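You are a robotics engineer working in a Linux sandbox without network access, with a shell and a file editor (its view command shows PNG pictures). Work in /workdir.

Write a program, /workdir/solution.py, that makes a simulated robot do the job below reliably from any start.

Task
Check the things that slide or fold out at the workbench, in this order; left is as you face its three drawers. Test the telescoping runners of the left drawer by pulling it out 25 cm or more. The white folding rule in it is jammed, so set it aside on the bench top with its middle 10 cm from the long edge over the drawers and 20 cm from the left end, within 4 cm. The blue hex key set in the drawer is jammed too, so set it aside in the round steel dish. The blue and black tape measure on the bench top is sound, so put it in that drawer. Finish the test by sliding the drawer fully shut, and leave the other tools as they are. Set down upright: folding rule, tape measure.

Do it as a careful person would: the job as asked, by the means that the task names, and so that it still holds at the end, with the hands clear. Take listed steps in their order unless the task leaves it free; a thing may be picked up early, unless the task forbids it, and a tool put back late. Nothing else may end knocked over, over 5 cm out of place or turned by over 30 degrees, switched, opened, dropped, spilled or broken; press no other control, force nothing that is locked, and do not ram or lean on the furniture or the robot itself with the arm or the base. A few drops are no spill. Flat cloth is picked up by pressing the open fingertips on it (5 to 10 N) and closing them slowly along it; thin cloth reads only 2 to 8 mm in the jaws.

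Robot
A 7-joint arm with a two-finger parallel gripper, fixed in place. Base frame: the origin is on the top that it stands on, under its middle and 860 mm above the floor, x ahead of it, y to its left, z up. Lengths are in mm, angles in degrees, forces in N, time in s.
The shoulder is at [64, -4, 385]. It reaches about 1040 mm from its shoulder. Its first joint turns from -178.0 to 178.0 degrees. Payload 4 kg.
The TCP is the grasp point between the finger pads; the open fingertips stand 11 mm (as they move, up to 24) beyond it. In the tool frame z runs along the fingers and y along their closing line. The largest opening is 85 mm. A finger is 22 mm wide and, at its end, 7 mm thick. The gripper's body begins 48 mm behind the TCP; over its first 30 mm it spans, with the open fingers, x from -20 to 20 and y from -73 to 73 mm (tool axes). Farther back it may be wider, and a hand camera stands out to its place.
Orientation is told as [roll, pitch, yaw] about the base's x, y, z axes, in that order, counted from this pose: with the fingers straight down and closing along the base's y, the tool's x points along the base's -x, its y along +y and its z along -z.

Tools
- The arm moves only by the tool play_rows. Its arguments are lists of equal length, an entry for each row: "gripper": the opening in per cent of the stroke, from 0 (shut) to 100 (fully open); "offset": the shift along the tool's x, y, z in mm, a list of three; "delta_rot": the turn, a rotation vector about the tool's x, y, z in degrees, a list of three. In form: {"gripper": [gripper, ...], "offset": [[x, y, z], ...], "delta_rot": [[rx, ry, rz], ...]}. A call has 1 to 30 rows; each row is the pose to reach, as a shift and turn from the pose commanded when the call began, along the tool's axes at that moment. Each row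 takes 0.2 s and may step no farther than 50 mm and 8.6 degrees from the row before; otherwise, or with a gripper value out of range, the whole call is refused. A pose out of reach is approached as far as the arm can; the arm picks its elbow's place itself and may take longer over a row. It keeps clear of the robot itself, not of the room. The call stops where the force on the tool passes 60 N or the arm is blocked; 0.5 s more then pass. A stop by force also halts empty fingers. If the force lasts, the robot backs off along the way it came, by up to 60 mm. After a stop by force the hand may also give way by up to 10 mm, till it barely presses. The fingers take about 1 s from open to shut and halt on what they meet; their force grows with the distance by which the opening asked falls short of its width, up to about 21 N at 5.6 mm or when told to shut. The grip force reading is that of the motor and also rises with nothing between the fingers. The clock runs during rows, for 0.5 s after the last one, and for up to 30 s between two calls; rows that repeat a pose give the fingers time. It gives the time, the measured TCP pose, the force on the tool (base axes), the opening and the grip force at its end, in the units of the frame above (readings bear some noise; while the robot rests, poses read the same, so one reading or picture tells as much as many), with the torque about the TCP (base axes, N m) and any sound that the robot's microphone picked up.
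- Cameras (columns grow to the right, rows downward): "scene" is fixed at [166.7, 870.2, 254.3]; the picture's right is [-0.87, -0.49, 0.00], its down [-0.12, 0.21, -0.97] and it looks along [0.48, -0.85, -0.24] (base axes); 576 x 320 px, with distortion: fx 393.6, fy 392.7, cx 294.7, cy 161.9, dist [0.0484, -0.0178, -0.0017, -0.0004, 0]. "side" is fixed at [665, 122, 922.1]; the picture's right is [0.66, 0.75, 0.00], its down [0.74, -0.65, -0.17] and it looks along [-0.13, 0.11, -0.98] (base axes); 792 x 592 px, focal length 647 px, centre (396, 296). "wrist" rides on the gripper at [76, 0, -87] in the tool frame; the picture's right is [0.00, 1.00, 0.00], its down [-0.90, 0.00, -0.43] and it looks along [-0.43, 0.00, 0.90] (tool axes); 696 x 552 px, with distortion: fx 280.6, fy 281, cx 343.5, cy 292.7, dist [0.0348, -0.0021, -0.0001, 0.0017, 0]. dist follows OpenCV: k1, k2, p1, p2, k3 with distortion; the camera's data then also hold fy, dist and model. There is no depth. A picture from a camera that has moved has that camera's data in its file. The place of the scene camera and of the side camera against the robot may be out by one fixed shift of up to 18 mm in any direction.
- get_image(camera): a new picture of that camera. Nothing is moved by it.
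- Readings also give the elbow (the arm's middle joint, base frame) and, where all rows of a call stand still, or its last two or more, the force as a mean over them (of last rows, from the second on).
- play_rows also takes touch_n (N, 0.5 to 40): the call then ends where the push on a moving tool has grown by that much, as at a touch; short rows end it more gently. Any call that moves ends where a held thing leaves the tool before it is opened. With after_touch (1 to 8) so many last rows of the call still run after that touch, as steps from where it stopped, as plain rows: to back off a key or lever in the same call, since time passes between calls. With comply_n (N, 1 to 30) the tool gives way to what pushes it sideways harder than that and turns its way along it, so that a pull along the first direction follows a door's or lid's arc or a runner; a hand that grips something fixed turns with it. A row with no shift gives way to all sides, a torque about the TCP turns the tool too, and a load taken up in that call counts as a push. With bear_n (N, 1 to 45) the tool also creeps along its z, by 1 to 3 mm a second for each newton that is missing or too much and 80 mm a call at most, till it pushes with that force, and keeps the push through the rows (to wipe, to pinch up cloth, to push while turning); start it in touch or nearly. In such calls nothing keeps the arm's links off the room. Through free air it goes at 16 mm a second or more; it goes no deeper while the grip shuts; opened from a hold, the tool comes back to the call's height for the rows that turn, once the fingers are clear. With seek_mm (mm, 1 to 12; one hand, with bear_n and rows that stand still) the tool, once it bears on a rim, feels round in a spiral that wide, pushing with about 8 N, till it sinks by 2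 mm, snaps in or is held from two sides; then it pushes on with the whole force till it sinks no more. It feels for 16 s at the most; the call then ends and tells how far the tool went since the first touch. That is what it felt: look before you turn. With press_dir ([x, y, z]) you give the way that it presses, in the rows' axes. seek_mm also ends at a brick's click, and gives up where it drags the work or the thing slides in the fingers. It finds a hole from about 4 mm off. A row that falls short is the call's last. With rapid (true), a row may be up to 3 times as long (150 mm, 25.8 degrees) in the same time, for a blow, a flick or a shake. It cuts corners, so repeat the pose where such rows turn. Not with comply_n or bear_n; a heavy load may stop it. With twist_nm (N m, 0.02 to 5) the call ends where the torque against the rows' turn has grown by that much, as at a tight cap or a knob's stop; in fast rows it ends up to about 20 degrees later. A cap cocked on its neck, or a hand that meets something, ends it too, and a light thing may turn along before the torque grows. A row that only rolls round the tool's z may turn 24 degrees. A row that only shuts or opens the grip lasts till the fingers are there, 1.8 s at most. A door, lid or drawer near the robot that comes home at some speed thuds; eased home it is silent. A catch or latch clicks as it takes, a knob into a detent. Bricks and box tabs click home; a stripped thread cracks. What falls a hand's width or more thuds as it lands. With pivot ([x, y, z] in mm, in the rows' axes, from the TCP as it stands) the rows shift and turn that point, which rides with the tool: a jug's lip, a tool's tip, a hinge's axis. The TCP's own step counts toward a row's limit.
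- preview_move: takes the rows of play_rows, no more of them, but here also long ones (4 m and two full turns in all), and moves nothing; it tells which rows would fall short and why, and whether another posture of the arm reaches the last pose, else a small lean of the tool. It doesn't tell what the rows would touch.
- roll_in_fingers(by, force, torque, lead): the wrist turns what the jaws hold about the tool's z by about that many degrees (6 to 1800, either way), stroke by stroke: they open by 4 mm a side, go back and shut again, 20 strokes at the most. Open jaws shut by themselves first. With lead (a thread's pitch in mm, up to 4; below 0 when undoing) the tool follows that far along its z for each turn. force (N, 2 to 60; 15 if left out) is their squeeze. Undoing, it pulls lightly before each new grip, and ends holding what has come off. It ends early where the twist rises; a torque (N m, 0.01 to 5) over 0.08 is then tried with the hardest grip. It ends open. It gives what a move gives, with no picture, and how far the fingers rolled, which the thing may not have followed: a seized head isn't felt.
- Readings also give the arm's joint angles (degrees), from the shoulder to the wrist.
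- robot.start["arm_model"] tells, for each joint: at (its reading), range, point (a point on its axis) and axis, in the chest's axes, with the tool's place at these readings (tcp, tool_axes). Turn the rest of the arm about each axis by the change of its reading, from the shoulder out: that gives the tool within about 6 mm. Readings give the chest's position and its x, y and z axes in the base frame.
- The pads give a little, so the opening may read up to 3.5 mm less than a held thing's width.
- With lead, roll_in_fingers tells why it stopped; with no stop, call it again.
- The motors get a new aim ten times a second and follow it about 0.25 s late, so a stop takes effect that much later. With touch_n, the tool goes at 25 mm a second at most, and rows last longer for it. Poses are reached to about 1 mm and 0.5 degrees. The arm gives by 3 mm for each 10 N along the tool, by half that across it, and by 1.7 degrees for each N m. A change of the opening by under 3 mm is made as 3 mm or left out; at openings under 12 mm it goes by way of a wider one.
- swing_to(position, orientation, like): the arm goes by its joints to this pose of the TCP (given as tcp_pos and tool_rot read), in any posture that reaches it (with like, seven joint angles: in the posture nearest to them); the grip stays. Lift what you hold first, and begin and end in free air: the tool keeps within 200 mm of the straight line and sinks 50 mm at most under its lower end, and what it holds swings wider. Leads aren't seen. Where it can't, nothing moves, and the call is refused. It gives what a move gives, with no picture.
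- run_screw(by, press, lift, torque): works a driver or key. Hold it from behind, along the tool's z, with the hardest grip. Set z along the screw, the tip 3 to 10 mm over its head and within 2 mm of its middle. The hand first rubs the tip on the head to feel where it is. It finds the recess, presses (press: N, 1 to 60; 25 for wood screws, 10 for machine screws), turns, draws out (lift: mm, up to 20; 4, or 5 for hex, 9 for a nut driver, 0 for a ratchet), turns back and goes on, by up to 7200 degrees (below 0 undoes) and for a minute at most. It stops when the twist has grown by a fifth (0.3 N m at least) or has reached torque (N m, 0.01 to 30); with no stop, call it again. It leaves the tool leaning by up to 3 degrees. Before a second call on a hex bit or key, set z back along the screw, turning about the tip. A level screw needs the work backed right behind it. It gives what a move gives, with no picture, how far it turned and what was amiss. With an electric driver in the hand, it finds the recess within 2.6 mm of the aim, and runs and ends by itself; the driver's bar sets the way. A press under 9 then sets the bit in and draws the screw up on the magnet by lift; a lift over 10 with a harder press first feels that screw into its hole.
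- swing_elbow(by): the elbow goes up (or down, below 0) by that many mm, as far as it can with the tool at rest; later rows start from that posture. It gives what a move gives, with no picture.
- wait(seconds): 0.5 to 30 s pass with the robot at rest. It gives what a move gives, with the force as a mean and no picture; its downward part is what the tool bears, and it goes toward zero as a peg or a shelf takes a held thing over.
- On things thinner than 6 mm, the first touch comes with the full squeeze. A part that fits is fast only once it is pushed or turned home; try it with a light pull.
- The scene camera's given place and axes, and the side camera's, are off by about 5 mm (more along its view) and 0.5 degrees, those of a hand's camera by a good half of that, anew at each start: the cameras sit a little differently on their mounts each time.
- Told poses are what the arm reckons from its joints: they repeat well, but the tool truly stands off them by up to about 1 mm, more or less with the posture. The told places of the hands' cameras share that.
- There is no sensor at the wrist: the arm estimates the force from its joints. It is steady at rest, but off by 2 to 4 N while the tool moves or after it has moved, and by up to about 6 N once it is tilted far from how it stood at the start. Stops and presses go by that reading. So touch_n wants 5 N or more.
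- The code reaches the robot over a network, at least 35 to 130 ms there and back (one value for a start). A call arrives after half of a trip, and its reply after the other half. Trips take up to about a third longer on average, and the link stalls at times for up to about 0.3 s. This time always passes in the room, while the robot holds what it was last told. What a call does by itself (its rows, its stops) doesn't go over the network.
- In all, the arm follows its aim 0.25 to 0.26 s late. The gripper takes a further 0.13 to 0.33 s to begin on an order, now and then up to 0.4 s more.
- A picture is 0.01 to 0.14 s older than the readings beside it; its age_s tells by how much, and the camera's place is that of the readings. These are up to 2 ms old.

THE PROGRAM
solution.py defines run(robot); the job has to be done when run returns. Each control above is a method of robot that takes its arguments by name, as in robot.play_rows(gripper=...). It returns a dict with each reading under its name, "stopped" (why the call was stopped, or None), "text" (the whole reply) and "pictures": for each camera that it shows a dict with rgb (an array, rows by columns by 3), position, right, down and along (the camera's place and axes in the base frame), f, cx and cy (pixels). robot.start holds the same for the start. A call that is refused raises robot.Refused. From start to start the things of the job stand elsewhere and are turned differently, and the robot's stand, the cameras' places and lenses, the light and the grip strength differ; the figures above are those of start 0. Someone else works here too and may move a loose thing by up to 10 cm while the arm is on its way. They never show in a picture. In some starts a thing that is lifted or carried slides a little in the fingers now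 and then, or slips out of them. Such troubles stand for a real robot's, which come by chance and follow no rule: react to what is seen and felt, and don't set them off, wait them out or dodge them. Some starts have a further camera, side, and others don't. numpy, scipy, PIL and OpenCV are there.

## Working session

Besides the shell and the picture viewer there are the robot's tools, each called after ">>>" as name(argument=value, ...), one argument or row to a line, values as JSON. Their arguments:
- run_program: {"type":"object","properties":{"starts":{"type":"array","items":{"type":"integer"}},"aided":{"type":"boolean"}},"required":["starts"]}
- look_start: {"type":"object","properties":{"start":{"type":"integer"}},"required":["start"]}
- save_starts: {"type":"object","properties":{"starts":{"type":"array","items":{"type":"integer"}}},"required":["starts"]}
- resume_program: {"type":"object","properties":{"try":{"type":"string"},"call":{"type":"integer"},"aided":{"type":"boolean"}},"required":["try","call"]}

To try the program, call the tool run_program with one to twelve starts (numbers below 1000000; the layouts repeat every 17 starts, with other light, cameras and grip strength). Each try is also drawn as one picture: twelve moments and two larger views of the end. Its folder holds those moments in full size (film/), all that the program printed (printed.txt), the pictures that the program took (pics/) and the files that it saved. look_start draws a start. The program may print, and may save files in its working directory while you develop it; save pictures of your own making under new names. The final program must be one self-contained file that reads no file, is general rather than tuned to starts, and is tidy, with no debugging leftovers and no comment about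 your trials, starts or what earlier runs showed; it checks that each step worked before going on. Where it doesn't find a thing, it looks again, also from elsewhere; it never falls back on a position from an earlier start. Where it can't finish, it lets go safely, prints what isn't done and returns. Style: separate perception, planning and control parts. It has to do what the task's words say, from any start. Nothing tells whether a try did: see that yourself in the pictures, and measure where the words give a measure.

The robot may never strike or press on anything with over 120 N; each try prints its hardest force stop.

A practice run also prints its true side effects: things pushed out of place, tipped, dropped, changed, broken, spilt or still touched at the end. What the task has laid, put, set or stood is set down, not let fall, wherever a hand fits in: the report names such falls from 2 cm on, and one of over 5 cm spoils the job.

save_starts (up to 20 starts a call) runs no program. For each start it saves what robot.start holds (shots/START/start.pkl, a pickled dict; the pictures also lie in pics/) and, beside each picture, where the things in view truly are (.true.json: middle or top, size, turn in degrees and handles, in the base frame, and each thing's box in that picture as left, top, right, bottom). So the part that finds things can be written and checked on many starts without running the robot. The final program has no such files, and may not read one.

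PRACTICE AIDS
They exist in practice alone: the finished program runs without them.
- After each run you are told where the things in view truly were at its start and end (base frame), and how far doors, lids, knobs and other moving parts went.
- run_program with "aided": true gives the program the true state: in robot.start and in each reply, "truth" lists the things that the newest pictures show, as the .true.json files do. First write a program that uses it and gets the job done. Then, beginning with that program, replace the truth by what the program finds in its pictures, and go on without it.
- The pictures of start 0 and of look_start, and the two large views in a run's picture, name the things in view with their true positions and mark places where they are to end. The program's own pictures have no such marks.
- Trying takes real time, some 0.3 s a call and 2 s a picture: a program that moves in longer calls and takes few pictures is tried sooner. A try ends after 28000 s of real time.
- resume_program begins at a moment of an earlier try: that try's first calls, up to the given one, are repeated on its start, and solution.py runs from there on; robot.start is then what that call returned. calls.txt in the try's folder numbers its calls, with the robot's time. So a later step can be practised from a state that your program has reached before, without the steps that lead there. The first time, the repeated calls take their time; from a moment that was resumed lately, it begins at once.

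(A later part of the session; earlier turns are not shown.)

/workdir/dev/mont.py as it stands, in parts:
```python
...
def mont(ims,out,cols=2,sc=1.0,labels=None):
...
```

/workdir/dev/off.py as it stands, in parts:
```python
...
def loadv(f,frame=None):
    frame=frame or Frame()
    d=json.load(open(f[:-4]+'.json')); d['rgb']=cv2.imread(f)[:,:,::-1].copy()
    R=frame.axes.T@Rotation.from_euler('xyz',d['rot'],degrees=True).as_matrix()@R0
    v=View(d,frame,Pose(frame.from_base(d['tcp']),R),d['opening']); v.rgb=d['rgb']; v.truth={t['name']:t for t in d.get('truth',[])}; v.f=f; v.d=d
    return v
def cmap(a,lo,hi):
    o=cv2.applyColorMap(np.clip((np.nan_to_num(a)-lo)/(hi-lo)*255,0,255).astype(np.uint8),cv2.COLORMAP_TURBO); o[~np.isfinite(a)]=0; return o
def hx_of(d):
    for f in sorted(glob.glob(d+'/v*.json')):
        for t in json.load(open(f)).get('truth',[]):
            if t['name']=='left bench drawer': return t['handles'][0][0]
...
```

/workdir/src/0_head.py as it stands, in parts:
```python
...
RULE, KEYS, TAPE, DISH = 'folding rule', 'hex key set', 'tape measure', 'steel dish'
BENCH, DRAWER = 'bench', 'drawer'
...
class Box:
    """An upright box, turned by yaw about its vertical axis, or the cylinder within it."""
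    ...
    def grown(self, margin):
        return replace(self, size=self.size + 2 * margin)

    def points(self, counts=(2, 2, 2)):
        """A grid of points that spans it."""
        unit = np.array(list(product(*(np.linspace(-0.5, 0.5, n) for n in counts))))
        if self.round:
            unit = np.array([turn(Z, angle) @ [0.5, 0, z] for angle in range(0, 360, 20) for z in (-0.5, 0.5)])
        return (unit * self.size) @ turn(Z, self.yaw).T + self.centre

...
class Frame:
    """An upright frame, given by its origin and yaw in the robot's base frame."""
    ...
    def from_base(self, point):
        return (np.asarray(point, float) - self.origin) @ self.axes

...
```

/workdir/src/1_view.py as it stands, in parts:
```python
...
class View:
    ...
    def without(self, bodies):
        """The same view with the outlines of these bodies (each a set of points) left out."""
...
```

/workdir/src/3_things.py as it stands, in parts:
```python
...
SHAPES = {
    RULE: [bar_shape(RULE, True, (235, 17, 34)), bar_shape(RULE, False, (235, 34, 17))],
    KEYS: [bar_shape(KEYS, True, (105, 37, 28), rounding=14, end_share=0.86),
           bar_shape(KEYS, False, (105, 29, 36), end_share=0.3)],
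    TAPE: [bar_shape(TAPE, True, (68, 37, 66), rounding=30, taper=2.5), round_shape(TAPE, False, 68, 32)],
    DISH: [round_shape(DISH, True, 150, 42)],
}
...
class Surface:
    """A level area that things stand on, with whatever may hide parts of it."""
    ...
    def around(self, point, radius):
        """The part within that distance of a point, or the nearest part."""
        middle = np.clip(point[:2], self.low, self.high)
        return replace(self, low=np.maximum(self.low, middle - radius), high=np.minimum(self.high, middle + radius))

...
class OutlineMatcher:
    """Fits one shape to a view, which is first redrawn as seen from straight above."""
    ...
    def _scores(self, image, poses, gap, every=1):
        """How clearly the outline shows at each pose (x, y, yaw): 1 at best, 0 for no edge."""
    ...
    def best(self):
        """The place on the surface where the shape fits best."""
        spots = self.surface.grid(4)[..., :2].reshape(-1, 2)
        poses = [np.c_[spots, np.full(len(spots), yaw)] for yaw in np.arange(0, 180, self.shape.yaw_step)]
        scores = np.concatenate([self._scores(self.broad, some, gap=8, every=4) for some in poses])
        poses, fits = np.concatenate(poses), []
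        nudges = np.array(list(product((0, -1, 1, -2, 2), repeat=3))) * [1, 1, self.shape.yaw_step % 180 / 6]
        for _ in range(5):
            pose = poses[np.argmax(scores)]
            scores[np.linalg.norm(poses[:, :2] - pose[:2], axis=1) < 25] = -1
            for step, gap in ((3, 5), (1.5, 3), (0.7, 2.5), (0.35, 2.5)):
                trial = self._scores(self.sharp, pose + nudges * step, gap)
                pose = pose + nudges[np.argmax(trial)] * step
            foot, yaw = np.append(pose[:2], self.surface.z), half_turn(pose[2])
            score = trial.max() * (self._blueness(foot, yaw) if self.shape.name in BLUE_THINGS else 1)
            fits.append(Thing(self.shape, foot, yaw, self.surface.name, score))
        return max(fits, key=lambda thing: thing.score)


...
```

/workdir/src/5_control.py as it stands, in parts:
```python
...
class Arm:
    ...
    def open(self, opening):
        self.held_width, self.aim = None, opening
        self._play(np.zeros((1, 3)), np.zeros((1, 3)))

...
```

```bash
cd /workdir && cat src/5_control.py src/6_job.py
```

```text
# ---------------------------------------------------------------------------------------------
# Control
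# ---------------------------------------------------------------------------------------------

class Unfinished(Exception):
    """A step can't be done."""


class Slipped(Exception):
    """What the fingers held has left them."""


class Blocked(Exception):
    """A move met something that it should not have met."""


class Arm:
    """The robot's controls and readings, in the working frame."""
    AT_REST = np.diag([-1.0, 1, -1])
    ROW_TIME, MOST_ROWS = 0.2, 30

    def __init__(self, robot):
        self.robot, self.reading, self.frame = robot, robot.start, Frame()
        self.aim = FULLY_OPEN
        self.held_width = None

    @property
    def pose(self):
        axes = Rotation.from_euler('xyz', self.reading['tool_rot'], degrees=True).as_matrix() @ self.AT_REST
        return Pose(self.frame.from_base(self.reading['tcp_pos']), self.frame.axes.T @ axes)

    @property
    def opening(self):
        return self.reading['opening']

    def _play(self, shifts, spins, **options):
        """Play rows; return why they were stopped, if they were."""
        grip = [100 * self.aim / FULLY_OPEN] * len(shifts)
        self.reading = self.robot.play_rows(gripper=grip, offset=shifts.tolist(), delta_rot=spins.tolist(), **options)
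        stop = self.reading['stopped']
        if self.held_width and (self.opening < self.held_width / 3 or 'left the tool' in (stop or '')):
            self.held_width = None
            raise Slipped
        return stop

    def _line(self, goal, speed, **options):
        shift, spin = self.pose.way_to(goal)
        rows = int(max(np.linalg.norm(shift) / (speed * self.ROW_TIME), np.linalg.norm(spin) / 7)) + 1
        shares = np.arange(1, min(rows, self.MOST_ROWS) + 1) / rows
        stop = self._play(np.outer(shares, shift), np.outer(shares, spin), **options)
        return stop if stop or rows <= self.MOST_ROWS else self._line(goal, speed, **options)

    def move(self, *poses, speed=200, opening=None):
        """Go through the poses in straight lines, at that many mm a second."""
        if opening is not None:
            self.aim = opening
        for goal in poses:
            shift, spin = self.pose.way_to(goal)
            if np.linalg.norm(shift) > 2 or np.linalg.norm(spin) > 1 or opening is not None:
                stop = self._line(goal, speed)
                if stop and np.linalg.norm(self.pose.tcp - goal.tcp) > 10:
                    raise Blocked(stop)

    def feel(self, goal, force, speed):
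        """Go towards the pose until the push has grown by that force; return the distance that is left."""
        self._line(goal, speed, touch_n=force)
        return np.linalg.norm(self.pose.tcp - goal.tcp)

    def swing(self, goal, like):
        angles = Rotation.from_matrix(self.frame.axes @ goal.tool @ self.AT_REST).as_euler('xyz', degrees=True)
        self.reading = self.robot.swing_to(position=self.frame.to_base(goal.tcp).tolist(),
                                           orientation=angles.tolist(), like=like)

    def open(self, opening):
        self.held_width, self.aim = None, opening
        self._play(np.zeros((1, 3)), np.zeros((1, 3)))

    def close_on(self, width, tolerance):
        """Shut the fingers; return whether they hold something of that width."""
        self.open(0)
        if abs(self.opening - width) < tolerance:
            self.held_width = width
        return self.held_width is not None

    def look(self):
        picture = self.robot.get_image(camera='wrist')['pictures']['wrist']
        return View(picture, self.frame, self.pose, self.opening)


# ---------------------------------------------------------------------------------------------
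# The job
# ---------------------------------------------------------------------------------------------

SURVEY = [((560, 70, 330), 35), ((700, -10, 300), 35), ((640, 110, 380), 45), ((520, 10, 400), 35)]
ELBOW_UP = [10, 20, 0, 90, 0, 50, 0]
TEST_TRAVEL, HANDLE_TRAVEL, PUSHED_IN = 305, 170, 130
TRIES = 8


class Job:
    def __init__(self, robot):
        self.arm = Arm(robot)
        self.scene = None
        self.grasp = None
        self.shut_views = None

    # Getting about and looking

    def travel(self, goal, opening=FULLY_OPEN):
        """Take the hand, and what it holds, over everything that is in the way."""
        spheres = self.grasp.spheres() if self.grasp else hand_spheres(FULLY_OPEN)
        *way, goal = self.scene.route(spheres, self.arm.pose, goal, self.scene.obstacles())
        speed = 110 if self.grasp else 200
        self.arm.move(*way, speed=speed)
        self.arm.move(goal, speed=speed, opening=None if self.grasp or self.arm.aim == opening else opening)

    def look(self, but=None):
        """A view with the held thing and all known things but one left out."""
        things = self.scene.things
        shown = {but, DISH} if but == KEYS else {but, KEYS} if but == DISH else {but}
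        bodies = [thing.box.grown(5).points() for name, thing in things.items() if name not in shown]
        if self.grasp:
            bodies.append(self.arm.pose.world(self.grasp.load() * 1.1))
        return self.arm.look().without(bodies)

    def sight(self, name, near=None):
        """Look for a thing from here, anywhere or only near where it was, and note it if it is seen."""
        surfaces = self.scene.surfaces(name)
        surfaces = [surfaces[near.on].around(near.foot, 120)] if near else surfaces.values()
        thing = find_thing(self.look(name), name, surfaces)
        if thing:
            self.scene.things[name] = thing
        return thing

    def inspect(self, thing):
        """Look at a thing from straight above the place where it is thought to be."""
        self.travel(self.scene.viewpoint(thing.foot, 260, half_turn(thing.yaw)))
        return self.sight(thing.shape.name, near=thing)

    def locate(self, name, first=BENCH, hint=None):
        """Find a thing: where it was last seen, around the hint, and then from more and more places."""
        known = self.scene.things.get(name)
        thing = known and self.inspect(known)
        if thing and (thing.matches(known) or self.inspect(thing)):
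            return self.scene.things[name]
        surfaces = sorted(self.scene.surfaces(name).values(), key=lambda surface: surface.name != first)
        poses = [] if hint is None else [self.scene.viewpoint(hint, 300)]
        for pose in poses + self.scene.lookouts(surfaces):
            self.travel(pose)
            thing = self.sight(name)
            if thing and self.inspect(thing):
                return self.scene.things[name]
        self.scene.things.pop(name, None)
        raise Unfinished(f'the {name} was not found')

    def survey(self, on, names):
        """Note the named things and the clutter on a surface, as far as they show from above its middle."""
        surface = self.scene.surfaces(None)[on]
        self.travel(self.scene.viewpoint(surface.middle, 360))
        view = self.arm.look()
        for name in names:
            self.scene.things.pop(name, None)
        for name in (*names, None):
            rest = view.without(thing.box.grown(6).points() for thing in self.scene.things.values())
            if name is None:
                self.scene.clutter[on] = find_clutter(rest, surface)
            elif thing := find_thing(rest, name, [surface]):
                self.scene.things[name] = thing

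    # The bench and the drawer

    def find_bench(self):
        arm, views = self.arm, []
        arm.move(arm.pose.at_height(max(arm.pose.tcp[2], 300)), opening=FULLY_OPEN)
        for tcp, pitch in SURVEY:
            pose = Pose(np.array(tcp, float), hand(0, pitch))
            if views:
                arm.move(pose)
            else:
                arm.swing(pose, ELBOW_UP)
            views.append(arm.look())
            frame = find_bench(views[-2:]) if len(views) > 1 else None
            if frame:
                arm.frame, self.scene = frame, Scene(frame)
                return
        raise Unfinished('the corner of the bench was not found')

    def view_handle(self, x):
        """Look at the drawer fronts around x from two sides; return the handle seen there, or None."""
        self.travel(Pose(np.array([x - 40, 150, 120]), hand(20, 30)))
        views = []
        for tcp, roll, pitch in (((x - 90, 130, -10), 42, 40), ((x - 110, 140, -70), 70, 45)):
            self.arm.move(Pose(np.array(tcp, float), hand(roll, pitch)))
            views.append(self.arm.look())
        return find_handle(views)

    def find_drawer(self):
        for x in (-340, -280, -420):
            handle = self.view_handle(x)
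            if handle is not None:
                self.scene.drawer, self.shut_views = Drawer(handle), x
                return
        raise Unfinished('the handle of the left drawer was not found')

    def slide_drawer(self, by_handle, travel):
        """Grip the drawer by its handle or its front, slide it to that travel and let go."""
        arm, drawer = self.arm, self.scene.drawer
        grip, width = ((drawer.by_handle, drawer.HANDLE_THICKNESS) if by_handle
                       else (drawer.by_front, drawer.FRONT_THICKNESS))
        start, opening = grip(drawer.travel), width + 28
        if by_handle and arm.pose.tcp[2] < 0 and drawer.travel < 20:
            arm.move(start.back(90), opening=opening)
        else:
            self.travel(start.back(90), opening)
        arm.move(start.back(35))
        try:
            if arm.feel(start, force=10, speed=50) < 8 and arm.close_on(width, tolerance=4):
                try:
                    arm.move(grip(max(travel, 12)), speed=75)
                    if travel == 0:
                        arm.feel(grip(-14), force=12, speed=10)
                finally:
                    drawer.travel = max(arm.pose.tcp[1] - grip(0).tcp[1], 0)
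        except (Slipped, Blocked):
            pass
        arm.open(opening)
        arm.move(arm.pose.back(80), speed=100)

    def open_drawer(self):
        self.find_drawer()
        drawer = self.scene.drawer
        for _ in range(5):
            if drawer.travel < PUSHED_IN - 10:
                self.slide_drawer(True, HANDLE_TRAVEL)
            else:
                self.slide_drawer(False, TEST_TRAVEL)
            if drawer.travel > TEST_TRAVEL - 25:
                return
        raise Unfinished(f'the drawer came out only {drawer.travel:.0f} mm')

    def shut_drawer(self):
        drawer = self.scene.drawer
        self.scene.clutter.pop(DRAWER, None)
        self.scene.things = {name: thing for name, thing in self.scene.things.items() if thing.on != DRAWER}
        for _ in range(5):
            if drawer.travel > HANDLE_TRAVEL:
                self.slide_drawer(False, PUSHED_IN)
                continue
            self.slide_drawer(True, 0)
            if drawer.travel < 15:
                handle = self.view_handle(self.shut_views)
                if handle is not None:
                    drawer.travel = max(handle[1] - drawer.shut_handle[1], 0)
                if drawer.travel < 2.5:
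                    return
        raise Unfinished(f'the drawer stands open by {drawer.travel:.0f} mm')

    # Picking up and setting down

    def take(self, thing):
        """Close in on a thing, checking on the way that it is still there; return the pick, or None."""
        arm, name = self.arm, thing.shape.name
        pick = plan_pick(self.scene, pick_options(thing))
        if pick is None:
            raise Unfinished(f'there is no room to grip the {name}')
        opening = pick.grasp.opening
        self.travel(pick.pose.back(140), opening)
        arm.move(pick.pose.back(60), speed=120)
        if thing.matches(self.sight(name, near=thing)):
            if arm.feel(pick.pose, force=8, speed=50) < 8 and arm.close_on(pick.grasp.width - 1, tolerance=7):
                self.grasp = pick.grasp
                del self.scene.things[name]
                return pick
            arm.open(opening)
        arm.move(arm.pose.back(100), speed=100)
        return None

    def set_down(self, spot):
        """Lower the held thing until it bears on its support, let go and back away; return whether it did."""
        arm, grasp = self.arm, self.grasp
        goal = grasp.standing(spot.foot, spot.yaw)
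        arm.move(goal.shifted(20 * Z), speed=90)
        for _ in range(3):
            if arm.feel(goal.shifted(-14 * Z), force=6, speed=10) < 14 + 6:
                break
        if arm.pose.tcp[2] > goal.tcp[2] + 16:
            return False
        self.let_go()
        self.scene.things[grasp.shape.name] = replace(spot, yaw=half_turn(spot.yaw))
        return True

    def let_go(self):
        self.arm.open(self.grasp.opening)
        self.grasp = None
        self.arm.move(self.arm.pose.back(50), speed=80)

    def carry(self, pick):
        """Bring the held thing to its goal, looking once more there before it is lowered."""
        name, scene, grasp = pick.grasp.shape.name, self.scene, pick.grasp
        self.arm.move(*plan_levelling(scene, pick), speed=40)
        for _ in range(4):
            spot = plan_goal(scene, grasp)
            if spot is None:
                raise Unfinished(f'there is no room to set the {name} down')
            goal = grasp.standing(spot.foot, spot.yaw).shifted(20 * Z)
            self.arm.move(*scene.route(grasp.spheres(), self.arm.pose, goal, scene.obstacles())[:2], speed=110)
            if name == KEYS and not scene.things[DISH].matches(self.sight(DISH, near=scene.things[DISH])):
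                self.locate(DISH)
            elif self.set_down(spot):
                return
            else:
                scene.clutter.setdefault(spot.on, []).append(spot.box)
        raise Unfinished(f'the {name} could not be set down')

    def bring(self, name, first):
        """Take a thing to its goal and see that it stands there; start over if it gets away."""
        hint, dropped = None, False
        for _ in range(TRIES):
            try:
                thing = self.locate(name, first, hint)
                if at_goal(thing) and not dropped:
                    return
                pick = self.take(thing)
                if pick:
                    self.carry(pick)
                    dropped = False
            except Slipped:
                self.grasp, dropped = None, True
                self.arm.open(self.arm.opening + 40)
                tcp = self.arm.pose.tcp
                first = DRAWER if tcp[1] > 0 else BENCH
                hint = np.append(tcp[:2], self.scene.surfaces(name)[first].z)
        raise Unfinished(f'the {name} did not stay in the fingers or in its place')

    def make_safe(self):
        """Set down whatever is held right where it is, and lift the hand clear."""
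        arm = self.arm
        try:
            if self.grasp:
                arm.feel(arm.pose.shifted(-400 * Z), force=6, speed=25)
                self.let_go()
        except Slipped:
            self.grasp = None
        arm.move(arm.pose.at_height(max(arm.pose.tcp[2], 200)), speed=100)

    # The steps

    def test_runners(self):
        self.find_bench()
        self.survey(BENCH, (DISH, TAPE))
        self.open_drawer()
        self.survey(DRAWER, (RULE, KEYS))

    def set_rule_aside(self):
        self.bring(RULE, DRAWER)

    def put_keys_in_dish(self):
        self.locate(DISH)
        self.bring(KEYS, DRAWER)

    def put_tape_in_drawer(self):
        self.bring(TAPE, BENCH)

    def attempt(self, step, what):
        try:
            step()
            return True
        except (Unfinished, Blocked, self.arm.robot.Refused) as trouble:
            print(f'Not done: {what} ({trouble}).')
            self.make_safe()
            return False


def run(robot):
    job = Job(robot)
    if job.attempt(job.test_runners, 'pulling out the left drawer, and all that follows'):
        job.attempt(job.set_rule_aside, 'setting the folding rule aside')
        job.attempt(job.put_keys_in_dish, 'putting the hex key set in the dish')
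        job.attempt(job.put_tape_in_drawer, 'putting the tape measure in the drawer')
        job.attempt(job.shut_drawer, 'shutting the drawer')
    job.make_safe()
```

```bash
cd /workdir && cat dev/hooks.py dev/sum.py dev/lg.sh dev/off.py dev/build.sh dev/t8.py; ls runs view | head -80
```

```text
# ==== dev hooks ====
import json as _json, time as _time, traceback as _tb
_LOG=[]; _ST={'n':0,'truth':{}, 'job':None}
_NM={RULE:'folding rule',KEYS:'hex key set',TAPE:'tape measure',DISH:'steel parts dish'}
def _r(a,n=1): return np.round(np.asarray(a,float),n).tolist()
class _Spy:
    def __init__(s,r): s.r=r; s.start=r.start; s.Refused=r.Refused; s.last=r.start; s.note(r.start)
    def note(s,l):
        for t in l.get('truth',[]):
            k=_ST['truth'].get(t['name']); job=_ST['job']
            held=job and job.grasp and _NM[job.grasp.shape.name]==t['name']
            if k and 'size' in t and 'centre' in t and not held and not k.get('held') and t['centre'][2]>-60 and k['centre'][2]>-60:
                if np.linalg.norm(np.array(t['centre'])-k['centre'])>15: _LOG.append(f"MOVED {t['name']} {k['centre']} -> {t['centre']} {t['yaw']} {t['tilt']}")
            _ST['truth'][t['name']]=dict(t,held=held)
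    def __getattr__(s,name):
        f=getattr(s.r,name)
        def call(**kw):
            l=f(**kw); s.note(l)
            who='>'.join(x.name for x in _tb.extract_stack()[:-1] if x.name not in('_play','_line','run','_run','attempt','<module>','call','w','_run_code','_run_module_as_main','main'))[-40:]
            if name=='get_image':
                c=l['pictures']['wrist']; _ST['n']+=1; fn=f"v{_ST['n']:02d}"
                cv2.imwrite(fn+'.png',c['rgb'][:,:,::-1])
                d={k:(v.tolist() if hasattr(v,'tolist') else v) for k,v in c.items() if k!='rgb'}
                d.update(truth=l.get('truth',[]),tcp=s.last['tcp_pos'],rot=s.last['tool_rot'],opening=s.last['opening'],who=who)
                _json.dump(d,open(fn+'.json','w')); _LOG.append(f'PIC {fn} {who}')
            elif 'tcp_pos' in l:
                s.last=l; snd=[x for x in l['text'].split('\n') if 'heard' in x]
                _LOG.append(f"{l['time_s']} {who} {l['tcp_pos']} {l['tool_rot']} F{l['ft_force']} op {l['opening']} q{_r(l['joint angles'],0)} {(l['stopped'] or '')[:90]} {snd or ''}")
            return l
        return call
def _wrap(name,show):
    f=globals()[name]
    def w(*a,**k):
        t0=_time.process_time(); r=f(*a,**k); _LOG.append(f'  {name} {show(r,*a)} [{_time.process_time()-t0:.1f}s]'); return r
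    globals()[name]=w
def _show_thing(t,view,name,*a):
    tr=_ST['truth'].get(_NM[name]); trs=tr and (tr['centre'],tr['yaw'],tr['tilt'])
    if not t: return f'{name} NONE true {trs}'
    c=_ST['job'].arm.frame.to_base(t.box.centre)
    return f"{name} on {t.on} up={t.shape.upright} {_r(c,0)} yaw {t.yaw:.0f} score {t.score:.2f} true {trs}"+(f" ERR {np.linalg.norm((c-tr['centre'])[:2]):.0f}" if tr else '')
_wrap('find_thing',_show_thing)
_wrap('find_bench',lambda r,*a:r and (_r(r.origin),round(r.yaw,2)))
_wrap('find_handle',lambda r,*a:r is not None and _r(_ST['job'].arm.frame.to_base(r)))
_wrap('find_clutter',lambda r,*a:[(_r(b.centre,0),_r(b.size,0)) for b in r])
_wrap('plan_pick',lambda p,*a:p and dict(roll=p.roll,yaw=round(p.yaw),pitch=p.grasp.pitch,along=round(p.grasp.along),above=round(p.grasp.above),op=p.grasp.opening))
_wrap('plan_levelling',lambda r,*a:[_r(p.tcp,0) for p in r])
_wrap('plan_goal',lambda t,*a:t and (_r(t.foot,0),t.yaw))
_init=Job.__init__
def _job_init(s,robot): _init(s,robot); _ST['job']=s
Job.__init__=_job_init
_run=run
def run(robot):
    try: _run(_Spy(robot))
    finally:
        open('log.txt','w').write('\n'.join(_LOG))
        print('slips',sum('left the tool' in l for l in _LOG),'pics',_ST['n'],[l for l in _LOG if l.startswith('MOVED')])
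import sys,glob,re
for d in sorted(glob.glob(f'runs/{sys.argv[1]}_*'),key=lambda s:int(s.split('start')[1])):
    try: L=open(d+'/log.txt').read().split('\n')
    except: print(d,'no log'); continue
    sc={}
    for l in L:
        m=re.search(r'find_thing (\w+).* score ([\d.]+).*ERR (\d+)',l)
        if m: a=sc.setdefault(m[1],[1,0]); a[0]=min(a[0],float(m[2])); a[1]=max(a[1],int(m[3]))
    rolls=[re.search(r"'roll': (-?\d+)",l)[1] for l in L if 'plan_pick {' in l]
    print(d[5:],' '.join(f'{k[:4]} {v[0]:.2f}/{v[1]}' for k,v in sc.items()),'rolls',','.join(rolls))
    for i,l in enumerate(L):
        if 'NONE' in l or 'up=False' in l or l.startswith('MOVED'): print('    ',l.strip()[:150])
        elif 'left the tool' in l or 'heard' in l:
            nxt=next((x for x in L[i:] if 'find_thing' in x),'')
            print('     SLIP',' '.join(l.split(' ')[:5])[-70:],'->',nxt[nxt.find('true'):][:60])
        elif re.search(r'\] (stopped|\w)',l[-100:]) and 'force on the tool changed' not in l and re.match(r'\d',l) and not re.search(r'q\[.*\]\s*$',l): print('     STOP',l[:60],l[l.rfind('] ',0,-3):][:120])
#!/bin/bash
# lg.sh run pattern after
grep -m1 -A"$3" -- "$2" runs/$1/log.txt | sed -E -e 's/q\[[^]]*\]//' -e 's/, /,/g' -e 's/np.float64//g' -e 's/^([0-9.]+) [^ ]*>([a-z_]+>[a-z_]+) /\1 \2 /' -e 's/^(PIC v[0-9]+).*/\1/' -e 's/: the force on the tool changed.*/ TOUCH/' | cut -c1-150
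import sys,glob,json,os,time; sys.path.insert(0,'dev')
from mont import mont
for f in sorted(glob.glob('src/[0-4]_*.py')): exec(compile(open(f).read(),f,'exec'))
R0=np.diag([-1.,1,-1])
def loadv(f,frame=None):
    frame=frame or Frame()
    d=json.load(open(f[:-4]+'.json')); d['rgb']=cv2.imread(f)[:,:,::-1].copy()
    R=frame.axes.T@Rotation.from_euler('xyz',d['rot'],degrees=True).as_matrix()@R0
    v=View(d,frame,Pose(frame.from_base(d['tcp']),R),d['opening']); v.rgb=d['rgb']; v.truth={t['name']:t for t in d.get('truth',[])}; v.f=f; v.d=d
    return v
def cmap(a,lo,hi):
    o=cv2.applyColorMap(np.clip((np.nan_to_num(a)-lo)/(hi-lo)*255,0,255).astype(np.uint8),cv2.COLORMAP_TURBO); o[~np.isfinite(a)]=0; return o
def hx_of(d):
    for f in sorted(glob.glob(d+'/v*.json')):
        for t in json.load(open(f)).get('truth',[]):
            if t['name']=='left bench drawer': return t['handles'][0][0]
RUNS=sorted(d for d in glob.glob('runs/*') if glob.glob(d+'/v*_survey.png') and int(d[5:8])>=6)
#!/bin/bash
# usage: build.sh [extra dev files]
cd /workdir; cat src/[0-9]_*.py "$@" > solution.py; python3 -m py_compile solution.py && wc -l solution.py
exec(open('dev/off.py').read())
NM={RULE:'folding rule',KEYS:'hex key set',TAPE:'tape measure',DISH:'steel parts dish'}
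def tbox(t,b,m=0): return Box(b.from_base(t['centre']),np.array(t['size'],float),t['yaw']).grown(m)
def surfaces(v,b,name):
    oth=tuple(tbox(v.truth[NM[n]],b,6) for n in NM if n!=name and NM[n] in v.truth and not (name==DISH and n==KEYS))
    out=[Surface('bench',np.array([-700,-330.]),np.array([-10,-10.]),0.,oth)]
    dr=v.truth.get('left bench drawer')
    if dr and dr['now']>200:
        h=b.from_base(dr['handles'][0])
        bl=(Box.between([-1400,-700,-45],[0,0,0]),Box.between(h+[-215,-57,-60],h+[215,-39,55]))
        out.append(Surface('drawer',np.array([h[0]-195,-20]),np.array([h[0]+195,h[1]-65]),-161.,bl+oth))
    if name==KEYS and NM[DISH] in v.truth:
        c=b.from_base(v.truth[NM[DISH]]['centre'])[:2]; out.append(Surface(DISH,c-20,c+20,14.))
    return out
if __name__=='__main__':
  name={'rule':RULE,'hex':KEYS,'tape':TAPE,'dish':DISH}[sys.argv[1]]
  for tag in sys.argv[2:]:
    rows=[]
    for d in RUNS:
        hx=hx_of(d); b=Frame(np.array([hx+340,140,0.]),0)
        for f in sorted(glob.glob(d+f'/v*_{tag}.png'))[:1]:
            v=loadv(f,b); t=v.truth.get(NM[name]); c=b.from_base(t['centre']) if t else np.zeros(3)+999
            fits=[OutlineMatcher(v,sh,s).best() for sh in SHAPES[name] for s in surfaces(v,b,name)]
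            ok=[x for x in fits if np.linalg.norm(x.box.centre-c)<18 and x.shape.upright==(t['tilt']<45)]
            bad=[x.score for x in fits if x not in ok]
            if ok: x=max(ok,key=lambda x:x.score); rows.append([*(x.foot-c)[:2],half_turn(x.yaw-t['yaw']),x.score,max(bad,default=0)])
            else: rows.append([0,0,0,0,max(bad)])
    r=np.array(rows)
    print(tag,'err max',np.abs(r[:,:3]).max(0).round(1))
    for n,col in zip('true other'.split(),r.T[3:]): print(f'  {n:5}',' '.join(f'{x:4.2f}' for x in col))
runs:
002_start0
003_start0
004_start1
004_start2
004_start3
004_start4
004_start5
004_start6
004_start7
004_start8
005_start7
006_start3
007_start0
007_start1
007_start10
007_start11
007_start12
007_start13
007_start16
007_start2
007_start5
007_start6
007_start7
007_start9
008_start20
009_start21
009_start22
009_start23
009_start24
009_start25
009_start26
009_start27
009_start28
009_start29
009_start30
009_start31
009_start32

view:
a.png
all_scene.png
all_side.png
all_wrist.png
b.png
```

```bash
cd /workdir && python3 dev/sum.py 009; dev/lg.sh 009_start27 "plan_goal (\[-[0-9.]*, [0-9.]*, -16" 30
```

```text
009_start21 stee 0.84/4 tape 0.72/7 fold 0.85/3 hex 0.75/4 rolls -4,0,0
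     SLIP 182.5 shut_drawer>slide_drawer>feel [603.4, 170.3, -105.7] -> 
009_start22 stee 0.86/5 tape 0.84/5 fold 0.86/3 hex 0.83/5 rolls -6,0,0
009_start23 stee 0.86/2 tape 0.81/6 fold 0.86/3 hex 0.81/3 rolls -4,0,0
009_start24 stee 0.67/11 tape 0.85/8 fold 0.75/6 hex 0.81/6 rolls -4,0,0
     SLIP 200.4 shut_drawer>slide_drawer>feel [603.7, 171.0, -105.1] -> 
009_start25 stee 0.78/3 tape 0.83/2 fold 0.83/4 hex 0.80/3 rolls -4,0,0
     SLIP 193.8 shut_drawer>slide_drawer>feel [601.7, 172.3, -103.8] -> 
009_start26 stee 0.85/2 tape 0.86/2 fold 0.87/2 hex 0.77/3 rolls -4,0,0
009_start27 stee 0.86/3 tape 0.73/2 fold 0.87/7 hex 0.84/5 rolls -2,0,0
     SLIP 216.4 shut_drawer>slide_drawer>feel [599.3, 169.1, -106.0] -> 
009_start28 stee 0.67/2 tape 0.81/4 fold 0.79/5 hex 0.81/3 rolls -4,0,0
     SLIP 197.1 shut_drawer>slide_drawer>feel [600.1, 167.7, -107.9] -> 
009_start29 stee 0.73/4 tape 0.86/2 fold 0.79/2 hex 0.81/4 rolls -6,0,0
     SLIP 190.4 shut_drawer>slide_drawer>feel [601.7, 169.2, -106.3] -> 
009_start30 stee 0.82/4 tape 0.72/5 fold 0.86/4 hex 0.76/9 rolls -4,0,0,0,0,0,0,0,0,0
     SLIP 81.8 set_rule_aside>bring>carry>move [694.0, 338.2, -6.8] -> true ([698.0, 321.0, -152.0], -178.0, 90) ERR 2 [1.9s]
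     find_thing folding rule on drawer up=False [700.0, 322.0, -152.0] yaw 2 score 0.90 true ([698.0, 321.0, -152.0], -178.0, 90) ERR 2 [1.9s]
     find_thing folding rule on drawer up=False [700.0, 322.0, -152.0] yaw 2 score 0.97 true ([698.0, 321.0, -152.0], -178.0, 90) ERR 2 [0.9s]
     find_thing folding rule on drawer up=False [702.0, 321.0, -152.0] yaw 2 score 0.96 true ([698.0, 321.0, -152.0], -178.0, 90) ERR 4 [0.8s]
     find_thing folding rule on bench up=False [776.0, 42.0, 8.0] yaw 0 score 0.96 true ([774.0, 41.0, 9.0], -180.0, 90) ERR 2 [0.4s]
     find_thing folding rule on bench up=False [776.0, 41.0, 8.0] yaw -0 score 0.97 true ([774.0, 41.0, 9.0], -180.0, 90) ERR 2 [0.4s]
     find_thing folding rule on bench up=False [773.0, 42.0, 8.0] yaw 0 score 0.97 true ([771.0, 41.0, 9.0], -180.0, 90) ERR 2 [0.6s]
     find_thing folding rule on bench up=False [773.0, 42.0, 8.0] yaw 0 score 0.96 true ([771.0, 41.0, 9.0], -180.0, 90) ERR 2 [0.7s]
     MOVED folding rule [771.0, 41.0, 9.0] -> [762.0, -8.0, 8.0] -180.0 90
     MOVED folding rule [764.0, 4.0, 9.0] -> [762.0, -15.0, 9.0] 175.0 90
     find_thing folding rule on bench up=False [765.0, -14.0, 8.0] yaw -5 score 0.97 true ([762.0, -15.0, 9.0], 175.0, 90) ERR 3 [0.5s]
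     find_thing folding rule on bench up=False [764.0, -14.0, 8.0] yaw -4 score 0.96 true ([762.0, -15.0, 9.0], 175.0, 90) ERR 2 [0.7s]
     find_thing folding rule on bench up=False [765.0, -14.0, 8.0] yaw -5 score 0.97 true ([762.0, -15.0, 9.0], 175.0, 90) ERR 3 [0.8s]
     find_thing folding rule on bench up=False [774.0, 42.0, 8.0] yaw 0 score 0.96 true ([772.0, 41.0, 9.0], -180.0, 90) ERR 2 [0.5s]
     find_thing folding rule on bench up=False [776.0, 42.0, 8.0] yaw -0 score 0.97 true ([772.0, 41.0, 9.0], -180.0, 90) ERR 4 [0.7s]
     find_thing folding rule on bench up=False [775.0, 42.0, 8.0] yaw 0 score 0.95 true ([773.0, 41.0, 9.0], -180.0, 90) ERR 2 [0.5s]
     find_thing folding rule on bench up=False [776.0, 41.0, 8.0] yaw 0 score 0.96 true ([773.0, 41.0, 9.0], -180.0, 90) ERR 3 [0.6s]
     find_thing folding rule on bench up=False [775.0, 41.0, 8.0] yaw 0 score 0.96 true ([773.0, 40.0, 9.0], -180.0, 90) ERR 2 [0.6s]
     find_thing folding rule on bench up=False [775.0, 41.0, 8.0] yaw -0 score 0.97 true ([773.0, 40.0, 9.0], -180.0, 90) ERR 3 [0.6s]
009_start31 stee 0.80/3 tape 0.83/3 fold 0.86/2 hex 0.80/2 rolls -4,0,0
     SLIP 201.2 shut_drawer>slide_drawer>feel [550.8, 170.8, -104.9] -> 
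009_start32 stee 0.65/3 tape 0.74/3 fold 0.82/4 hex 0.92/3 rolls -4,0
     find_thing steel dish NONE true ([520.0, 0.0, 21.0], 180.0, 0) [0.0s]
     find_thing steel dish NONE true ([520.0, 0.0, 21.0], 180.0, 0) [0.0s]
     find_thing steel dish NONE true ([520.0, 0.0, 21.0], 180.0, 0) [0.1s]
     find_thing steel dish NONE true ([520.0, 0.0, 21.0], 180.0, 0) [0.0s]
     find_thing steel dish NONE true ([520.0, 0.0, 21.0], 180.0, 0) [0.1s]
     find_thing steel dish NONE true ([520.0, 0.0, 21.0], 180.0, 0) [0.1s]
     SLIP 179.8 shut_drawer>slide_drawer>feel [600.2, 169.5, -106.3] -> 
```

```bash
cd /workdir && grep -n "find_thing steel" runs/009_start32/log.txt | cut -c1-170; cat dev/mont.py; grep -n "PIC" runs/009_start32/log.txt | cut -c1-70 | head -20
```

```text
10:  find_thing steel dish on bench up=True [519.0, 0.0, 21.0] yaw 0 score 0.69 true ([520.0, 0.0, 21.0], 180.0, 0) ERR 1 [0.1s]
74:  find_thing steel dish NONE true ([520.0, 0.0, 21.0], 180.0, 0) [0.0s]
78:  find_thing steel dish on bench up=True [519.0, 1.0, 21.0] yaw 0 score 0.65 true ([520.0, 0.0, 21.0], 180.0, 0) ERR 1 [0.1s]
82:  find_thing steel dish NONE true ([520.0, 0.0, 21.0], 180.0, 0) [0.0s]
87:  find_thing steel dish NONE true ([520.0, 0.0, 21.0], 180.0, 0) [0.1s]
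91:  find_thing steel dish on bench up=True [523.0, -0.0, 21.0] yaw 0 score 0.66 true ([520.0, 0.0, 21.0], 180.0, 0) ERR 3 [0.1s]
95:  find_thing steel dish NONE true ([520.0, 0.0, 21.0], 180.0, 0) [0.0s]
100:  find_thing steel dish NONE true ([520.0, 0.0, 21.0], 180.0, 0) [0.1s]
103:  find_thing steel dish NONE true ([520.0, 0.0, 21.0], 180.0, 0) [0.1s]
import sys,cv2,numpy as np
def mont(ims,out,cols=2,sc=1.0,labels=None):
    ims=[cv2.imread(i) if isinstance(i,str) else i for i in ims]
    ims=[cv2.resize(i,None,fx=sc,fy=sc,interpolation=cv2.INTER_AREA if sc<1 else cv2.INTER_CUBIC) for i in ims]
    H=max(i.shape[0] for i in ims);W=max(i.shape[1] for i in ims)
    o=[]
    for k,i in enumerate(ims):
        c=np.zeros((H,W,3),np.uint8); c[:i.shape[0],:i.shape[1]]=i if i.ndim==3 else i[...,None]
        if labels: cv2.putText(c,str(labels[k]),(4,16),0,0.5,(0,0,0),3); cv2.putText(c,str(labels[k]),(4,16),0,0.5,(0,255,255),1)
        o.append(c)
    while len(o)%cols: o.append(np.zeros_like(o[0]))
    cv2.imwrite(out,np.vstack([np.hstack(o[j:j+cols]) for j in range(0,len(o),cols)]))
if __name__=='__main__':
    f=sys.argv[4:]
    mont(f,sys.argv[1],int(sys.argv[2]),float(sys.argv[3]),[x.replace('runs/','').replace('/pics','').replace('.png','') for x in f])
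3:PIC v01 test_runners>find_bench>look
5:PIC v02 test_runners>find_bench>look
9:PIC v03 test_runners>survey>look
16:PIC v04 open_drawer>find_drawer>view_handle>look
18:PIC v05 open_drawer>find_drawer>view_handle>look
39:PIC v06 test_runners>survey>look
45:PIC v07 ide>bring>locate>inspect>sight>look>look
52:PIC v08 et_rule_aside>bring>take>sight>look>look
69:PIC v09 ide>bring>locate>inspect>sight>look>look
73:PIC v10 s_in_dish>locate>inspect>sight>look>look
77:PIC v11 put_keys_in_dish>locate>sight>look>look
81:PIC v12 s_in_dish>locate>inspect>sight>look>look
86:PIC v13 put_keys_in_dish>locate>sight>look>look
90:PIC v14 put_keys_in_dish>locate>sight>look>look
94:PIC v15 s_in_dish>locate>inspect>sight>look>look
99:PIC v16 put_keys_in_dish>locate>sight>look>look
102:PIC v17 put_keys_in_dish>locate>sight>look>look
107:PIC v18 wer>bring>locate>inspect>sight>look>look
114:PIC v19 ape_in_drawer>bring>take>sight>look>look
131:PIC v20 wer>bring>locate>inspect>sight>look>look
```

```bash
cd /workdir && python3 dev/mont.py view/a.png 2 0.8 runs/009_start32/v10.png runs/009_start32/v11.png runs/009_start24/v10.png runs/009_start28/v10.png
```

```text
(no output)
```

View /workdir/view/a.png

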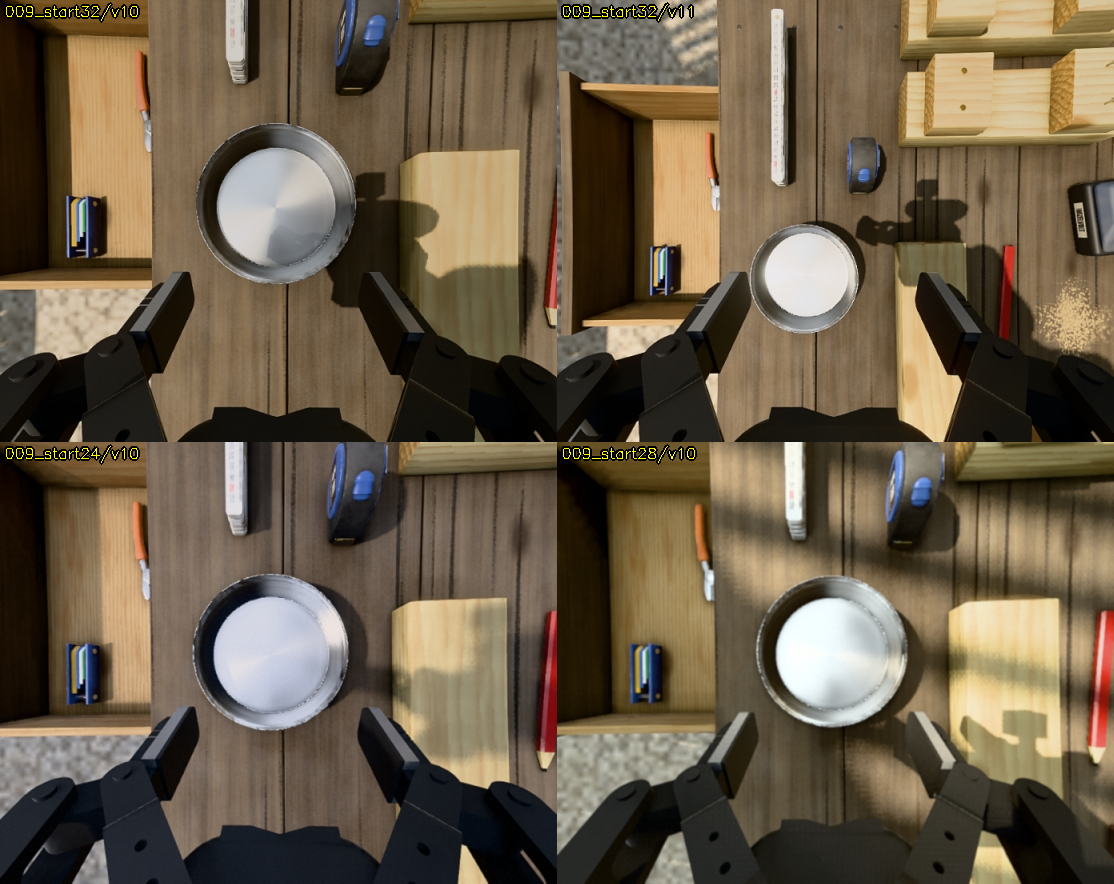

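```bash
cd /workdir && cat > dev/t9.py <<'E'
exec(open('dev/off.py').read())
ims=[]
for f in ['009_start32/v10','009_start24/v10','009_start28/v10']:
    v=loadv('runs/'+f+'.png')
    ims+= [cmap(v.cool,-0.45,0.15)[100:450,150:550],cmap(v.white,0.0,1.0)[100:450,150:550], cmap(v.ruddy,-0.1,0.2)[100:450,150:550]]
mont(ims,'view/a.png',3,0.9)
E
python3 dev/t9.py
```

```text
(no output)
```

View /workdir/view/a.png

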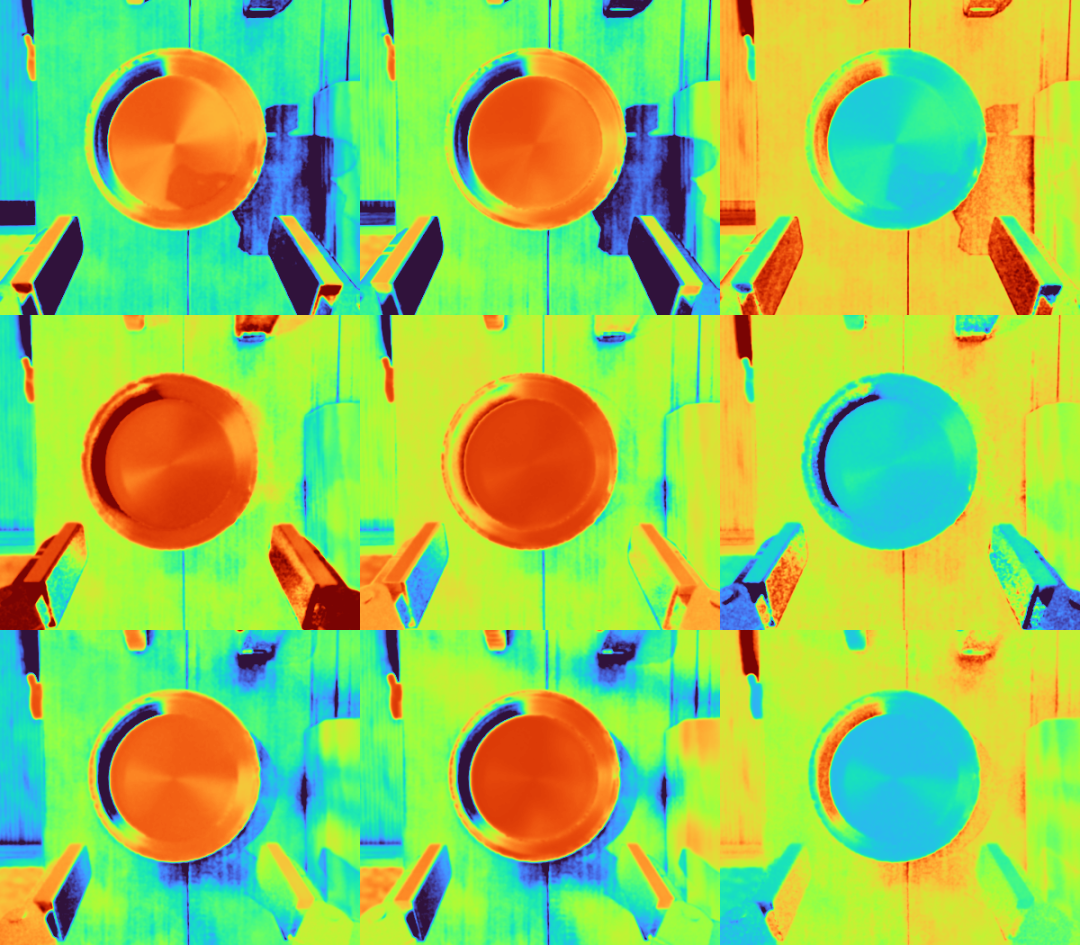

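```bash
cd /workdir && cat > dev/t9.py <<'E'
exec(open('dev/off.py').read())
ims=[]
for f in ['009_start32/v10','009_start24/v10','009_start28/v10']:
    hx=hx_of('runs/'+f.split('/')[0]); b=Frame(np.array([hx+340,140,0.]),0)
    v=loadv('runs/'+f+'.png',b)
    c=b.from_base(v.truth['steel parts dish']['centre'])
    s=Surface(BENCH,c[:2]-120,c[:2]+120,0.)
    s=Surface(BENCH, np.array([-720.0, -350]), np.array([-10.0, -10]), 0.0).around(c,120)
    m=OutlineMatcher(v,SHAPES[DISH][0],s)
    t=m.best(); print(f,c,t.foot,t.score,[m._scores(m.sharp,np.array([[*c[:2],0]]),g) for g in (2.5,5,8)], m._scores(m.broad,np.array([[*c[:2],0]]),8,4), v.truth['steel parts dish']['size'])
    im=cmap(m.sharp.reshape(m.sharp.shape[0],m.sharp.shape[1]),0,2.5)
    p=complex(*c[:2]); q=m.eye+(p-m.eye)*(m.eye_height-m.level)/(m.eye_height-42)-m.corner
    cv2.circle(im,(int(q.imag),int(q.real)),int(75*(m.eye_height-m.level)/(m.eye_height-42)),(255,255,255),1)
    ims.append(im)
mont(ims,'view/a.png',3,0.9)
E
python3 dev/t9.py
```

```text
009_start32/v10 [-450. -140.   21.] [-448.15 -137.9     0.  ] 0.47457217673460633 [array([0.39231533]), array([0.83357506]), array([0.83439825])] [0.93249985] [150.0, 146.0, 42.0]
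009_start24/v10 [-450. -140.   21.] [-445.35 -143.2     0.  ] 0.8465691129366557 [array([0.47579954]), array([0.70161905]), array([0.80562034])] [0.8451145] [150.0, 146.0, 42.0]
009_start28/v10 [-450. -140.   21.] [-451.15 -138.85    0.  ] 0.9280080715815225 [array([0.8278493]), array([0.8858293]), array([0.87835865])] [0.95064952] [150.0, 146.0, 42.0]
```

View /workdir/view/a.png

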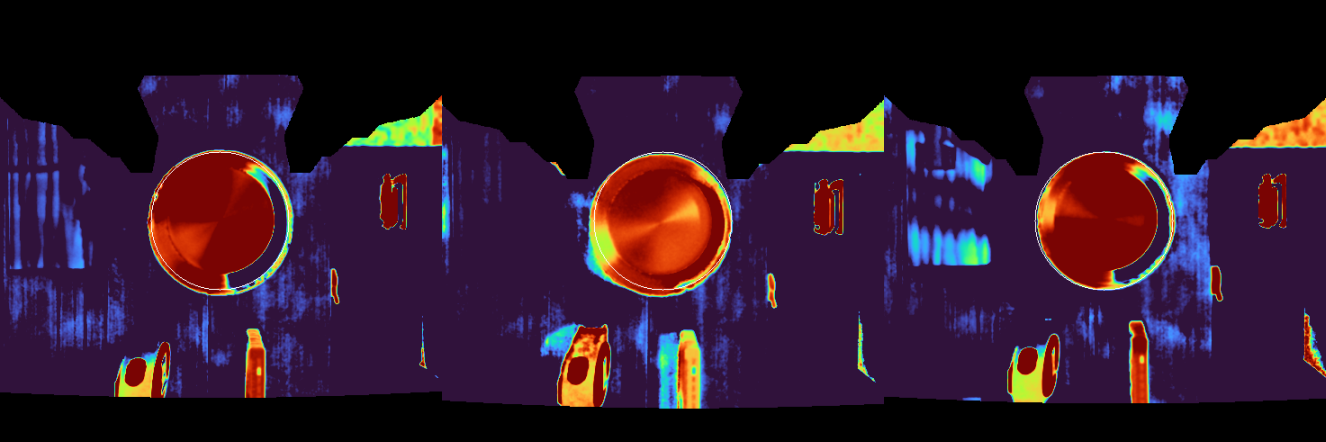

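```bash
cd /workdir && cat > dev/t10.py <<'E'
exec(open('dev/off.py').read())
import re
NM={RULE:'folding rule',KEYS:'hex key set',TAPE:'tape measure',DISH:'steel parts dish'}
def tb(t,b,m=0): return Box(b.from_base(t['centre']),np.array(t['size'],float),t['yaw']).grown(m)
def cases(name,runs):
    for d in runs:
        L=open(d+'/log.txt').read().split('\n'); hx=hx_of(d); b=Frame(np.array([hx+340,140,0.]),0); pic=None
        for l in L:
            if l.startswith('PIC'): pic=l.split()[1]
            if l.strip().startswith('find_thing '+name): yield d,pic,b
if __name__=='__main__':
  runs=sorted(glob.glob('runs/00[89]_*'))
  C=[]
  for d,pic,b in cases(DISH,runs):
    v=loadv(f'{d}/{pic}.png',b); t=v.truth.get(NM[DISH])
    if not t: continue
    v=v.without([tb(v.truth[NM[n]],b,5).points() for n in (RULE,TAPE,KEYS) if NM[n] in v.truth])
    C.append((d,pic,v,b.from_base(t['centre'])))
  print(len(C))
  src=open('src/3_things.py').read()
  for dia,gaps in ((150,(5,3,2.5,2.5)),(153,(5,3,2.5,2.5)),(153,(8,6,5,5)),(151,(8,6,5,5)),(153,(6,5,4,4))):
    s=src.replace('((3, 5), (1.5, 3), (0.7, 2.5), (0.35, 2.5))',str(tuple(zip((3,1.5,.7,.35),gaps)))).replace('True, 150, 42',f'True, {dia}, 42'); exec(s)
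    S=Surface(BENCH, np.array([-720.0, -350]), np.array([-10.0, -10]), 0.0); r=[]
    for d,pic,v,c in C:
        t=OutlineMatcher(v,SHAPES[DISH][0],S).best()
        v2=v.without([Box(c,np.array([170,170,42.]),0,True).points()]); o=OutlineMatcher(v2,SHAPES[DISH][0],S).best()
        r.append((t.score,np.linalg.norm((t.foot-c)[:2]),o.score))
    r=np.array(r); print(dia,gaps,'score',np.sort(r[:,0])[:6].round(2),'err',np.sort(r[:,1])[-5:].round(1),'other',np.sort(r[:,2])[-4:].round(2))
E
python3 dev/t10.py
```

```text
45
150 (5, 3, 2.5, 2.5) score [0.2  0.24 0.45 0.46 0.53 0.56] err [  5.7   7.2  10.6 280.8 439.8] other [0.33 0.33 0.37 0.4 ]
153 (5, 3, 2.5, 2.5) score [0.23 0.29 0.54 0.54 0.66 0.72] err [  6.6   6.7   8.  415.8 480.3] other [0.31 0.33 0.39 0.44]
153 (8, 6, 5, 5) score [0.24 0.26 0.63 0.72 0.76 0.83] err [  6.6   6.6   8.7 406.2 480.4] other [0.32 0.33 0.45 0.48]
151 (8, 6, 5, 5) score [0.22 0.23 0.67 0.79 0.85 0.85] err [  7.3   7.4   9.5 281.9 439. ] other [0.33 0.34 0.44 0.46]
153 (6, 5, 4, 4) score [0.23 0.3  0.62 0.72 0.77 0.82] err [  6.6   6.6   8.4 415.7 480. ] other [0.31 0.32 0.44 0.45]
```

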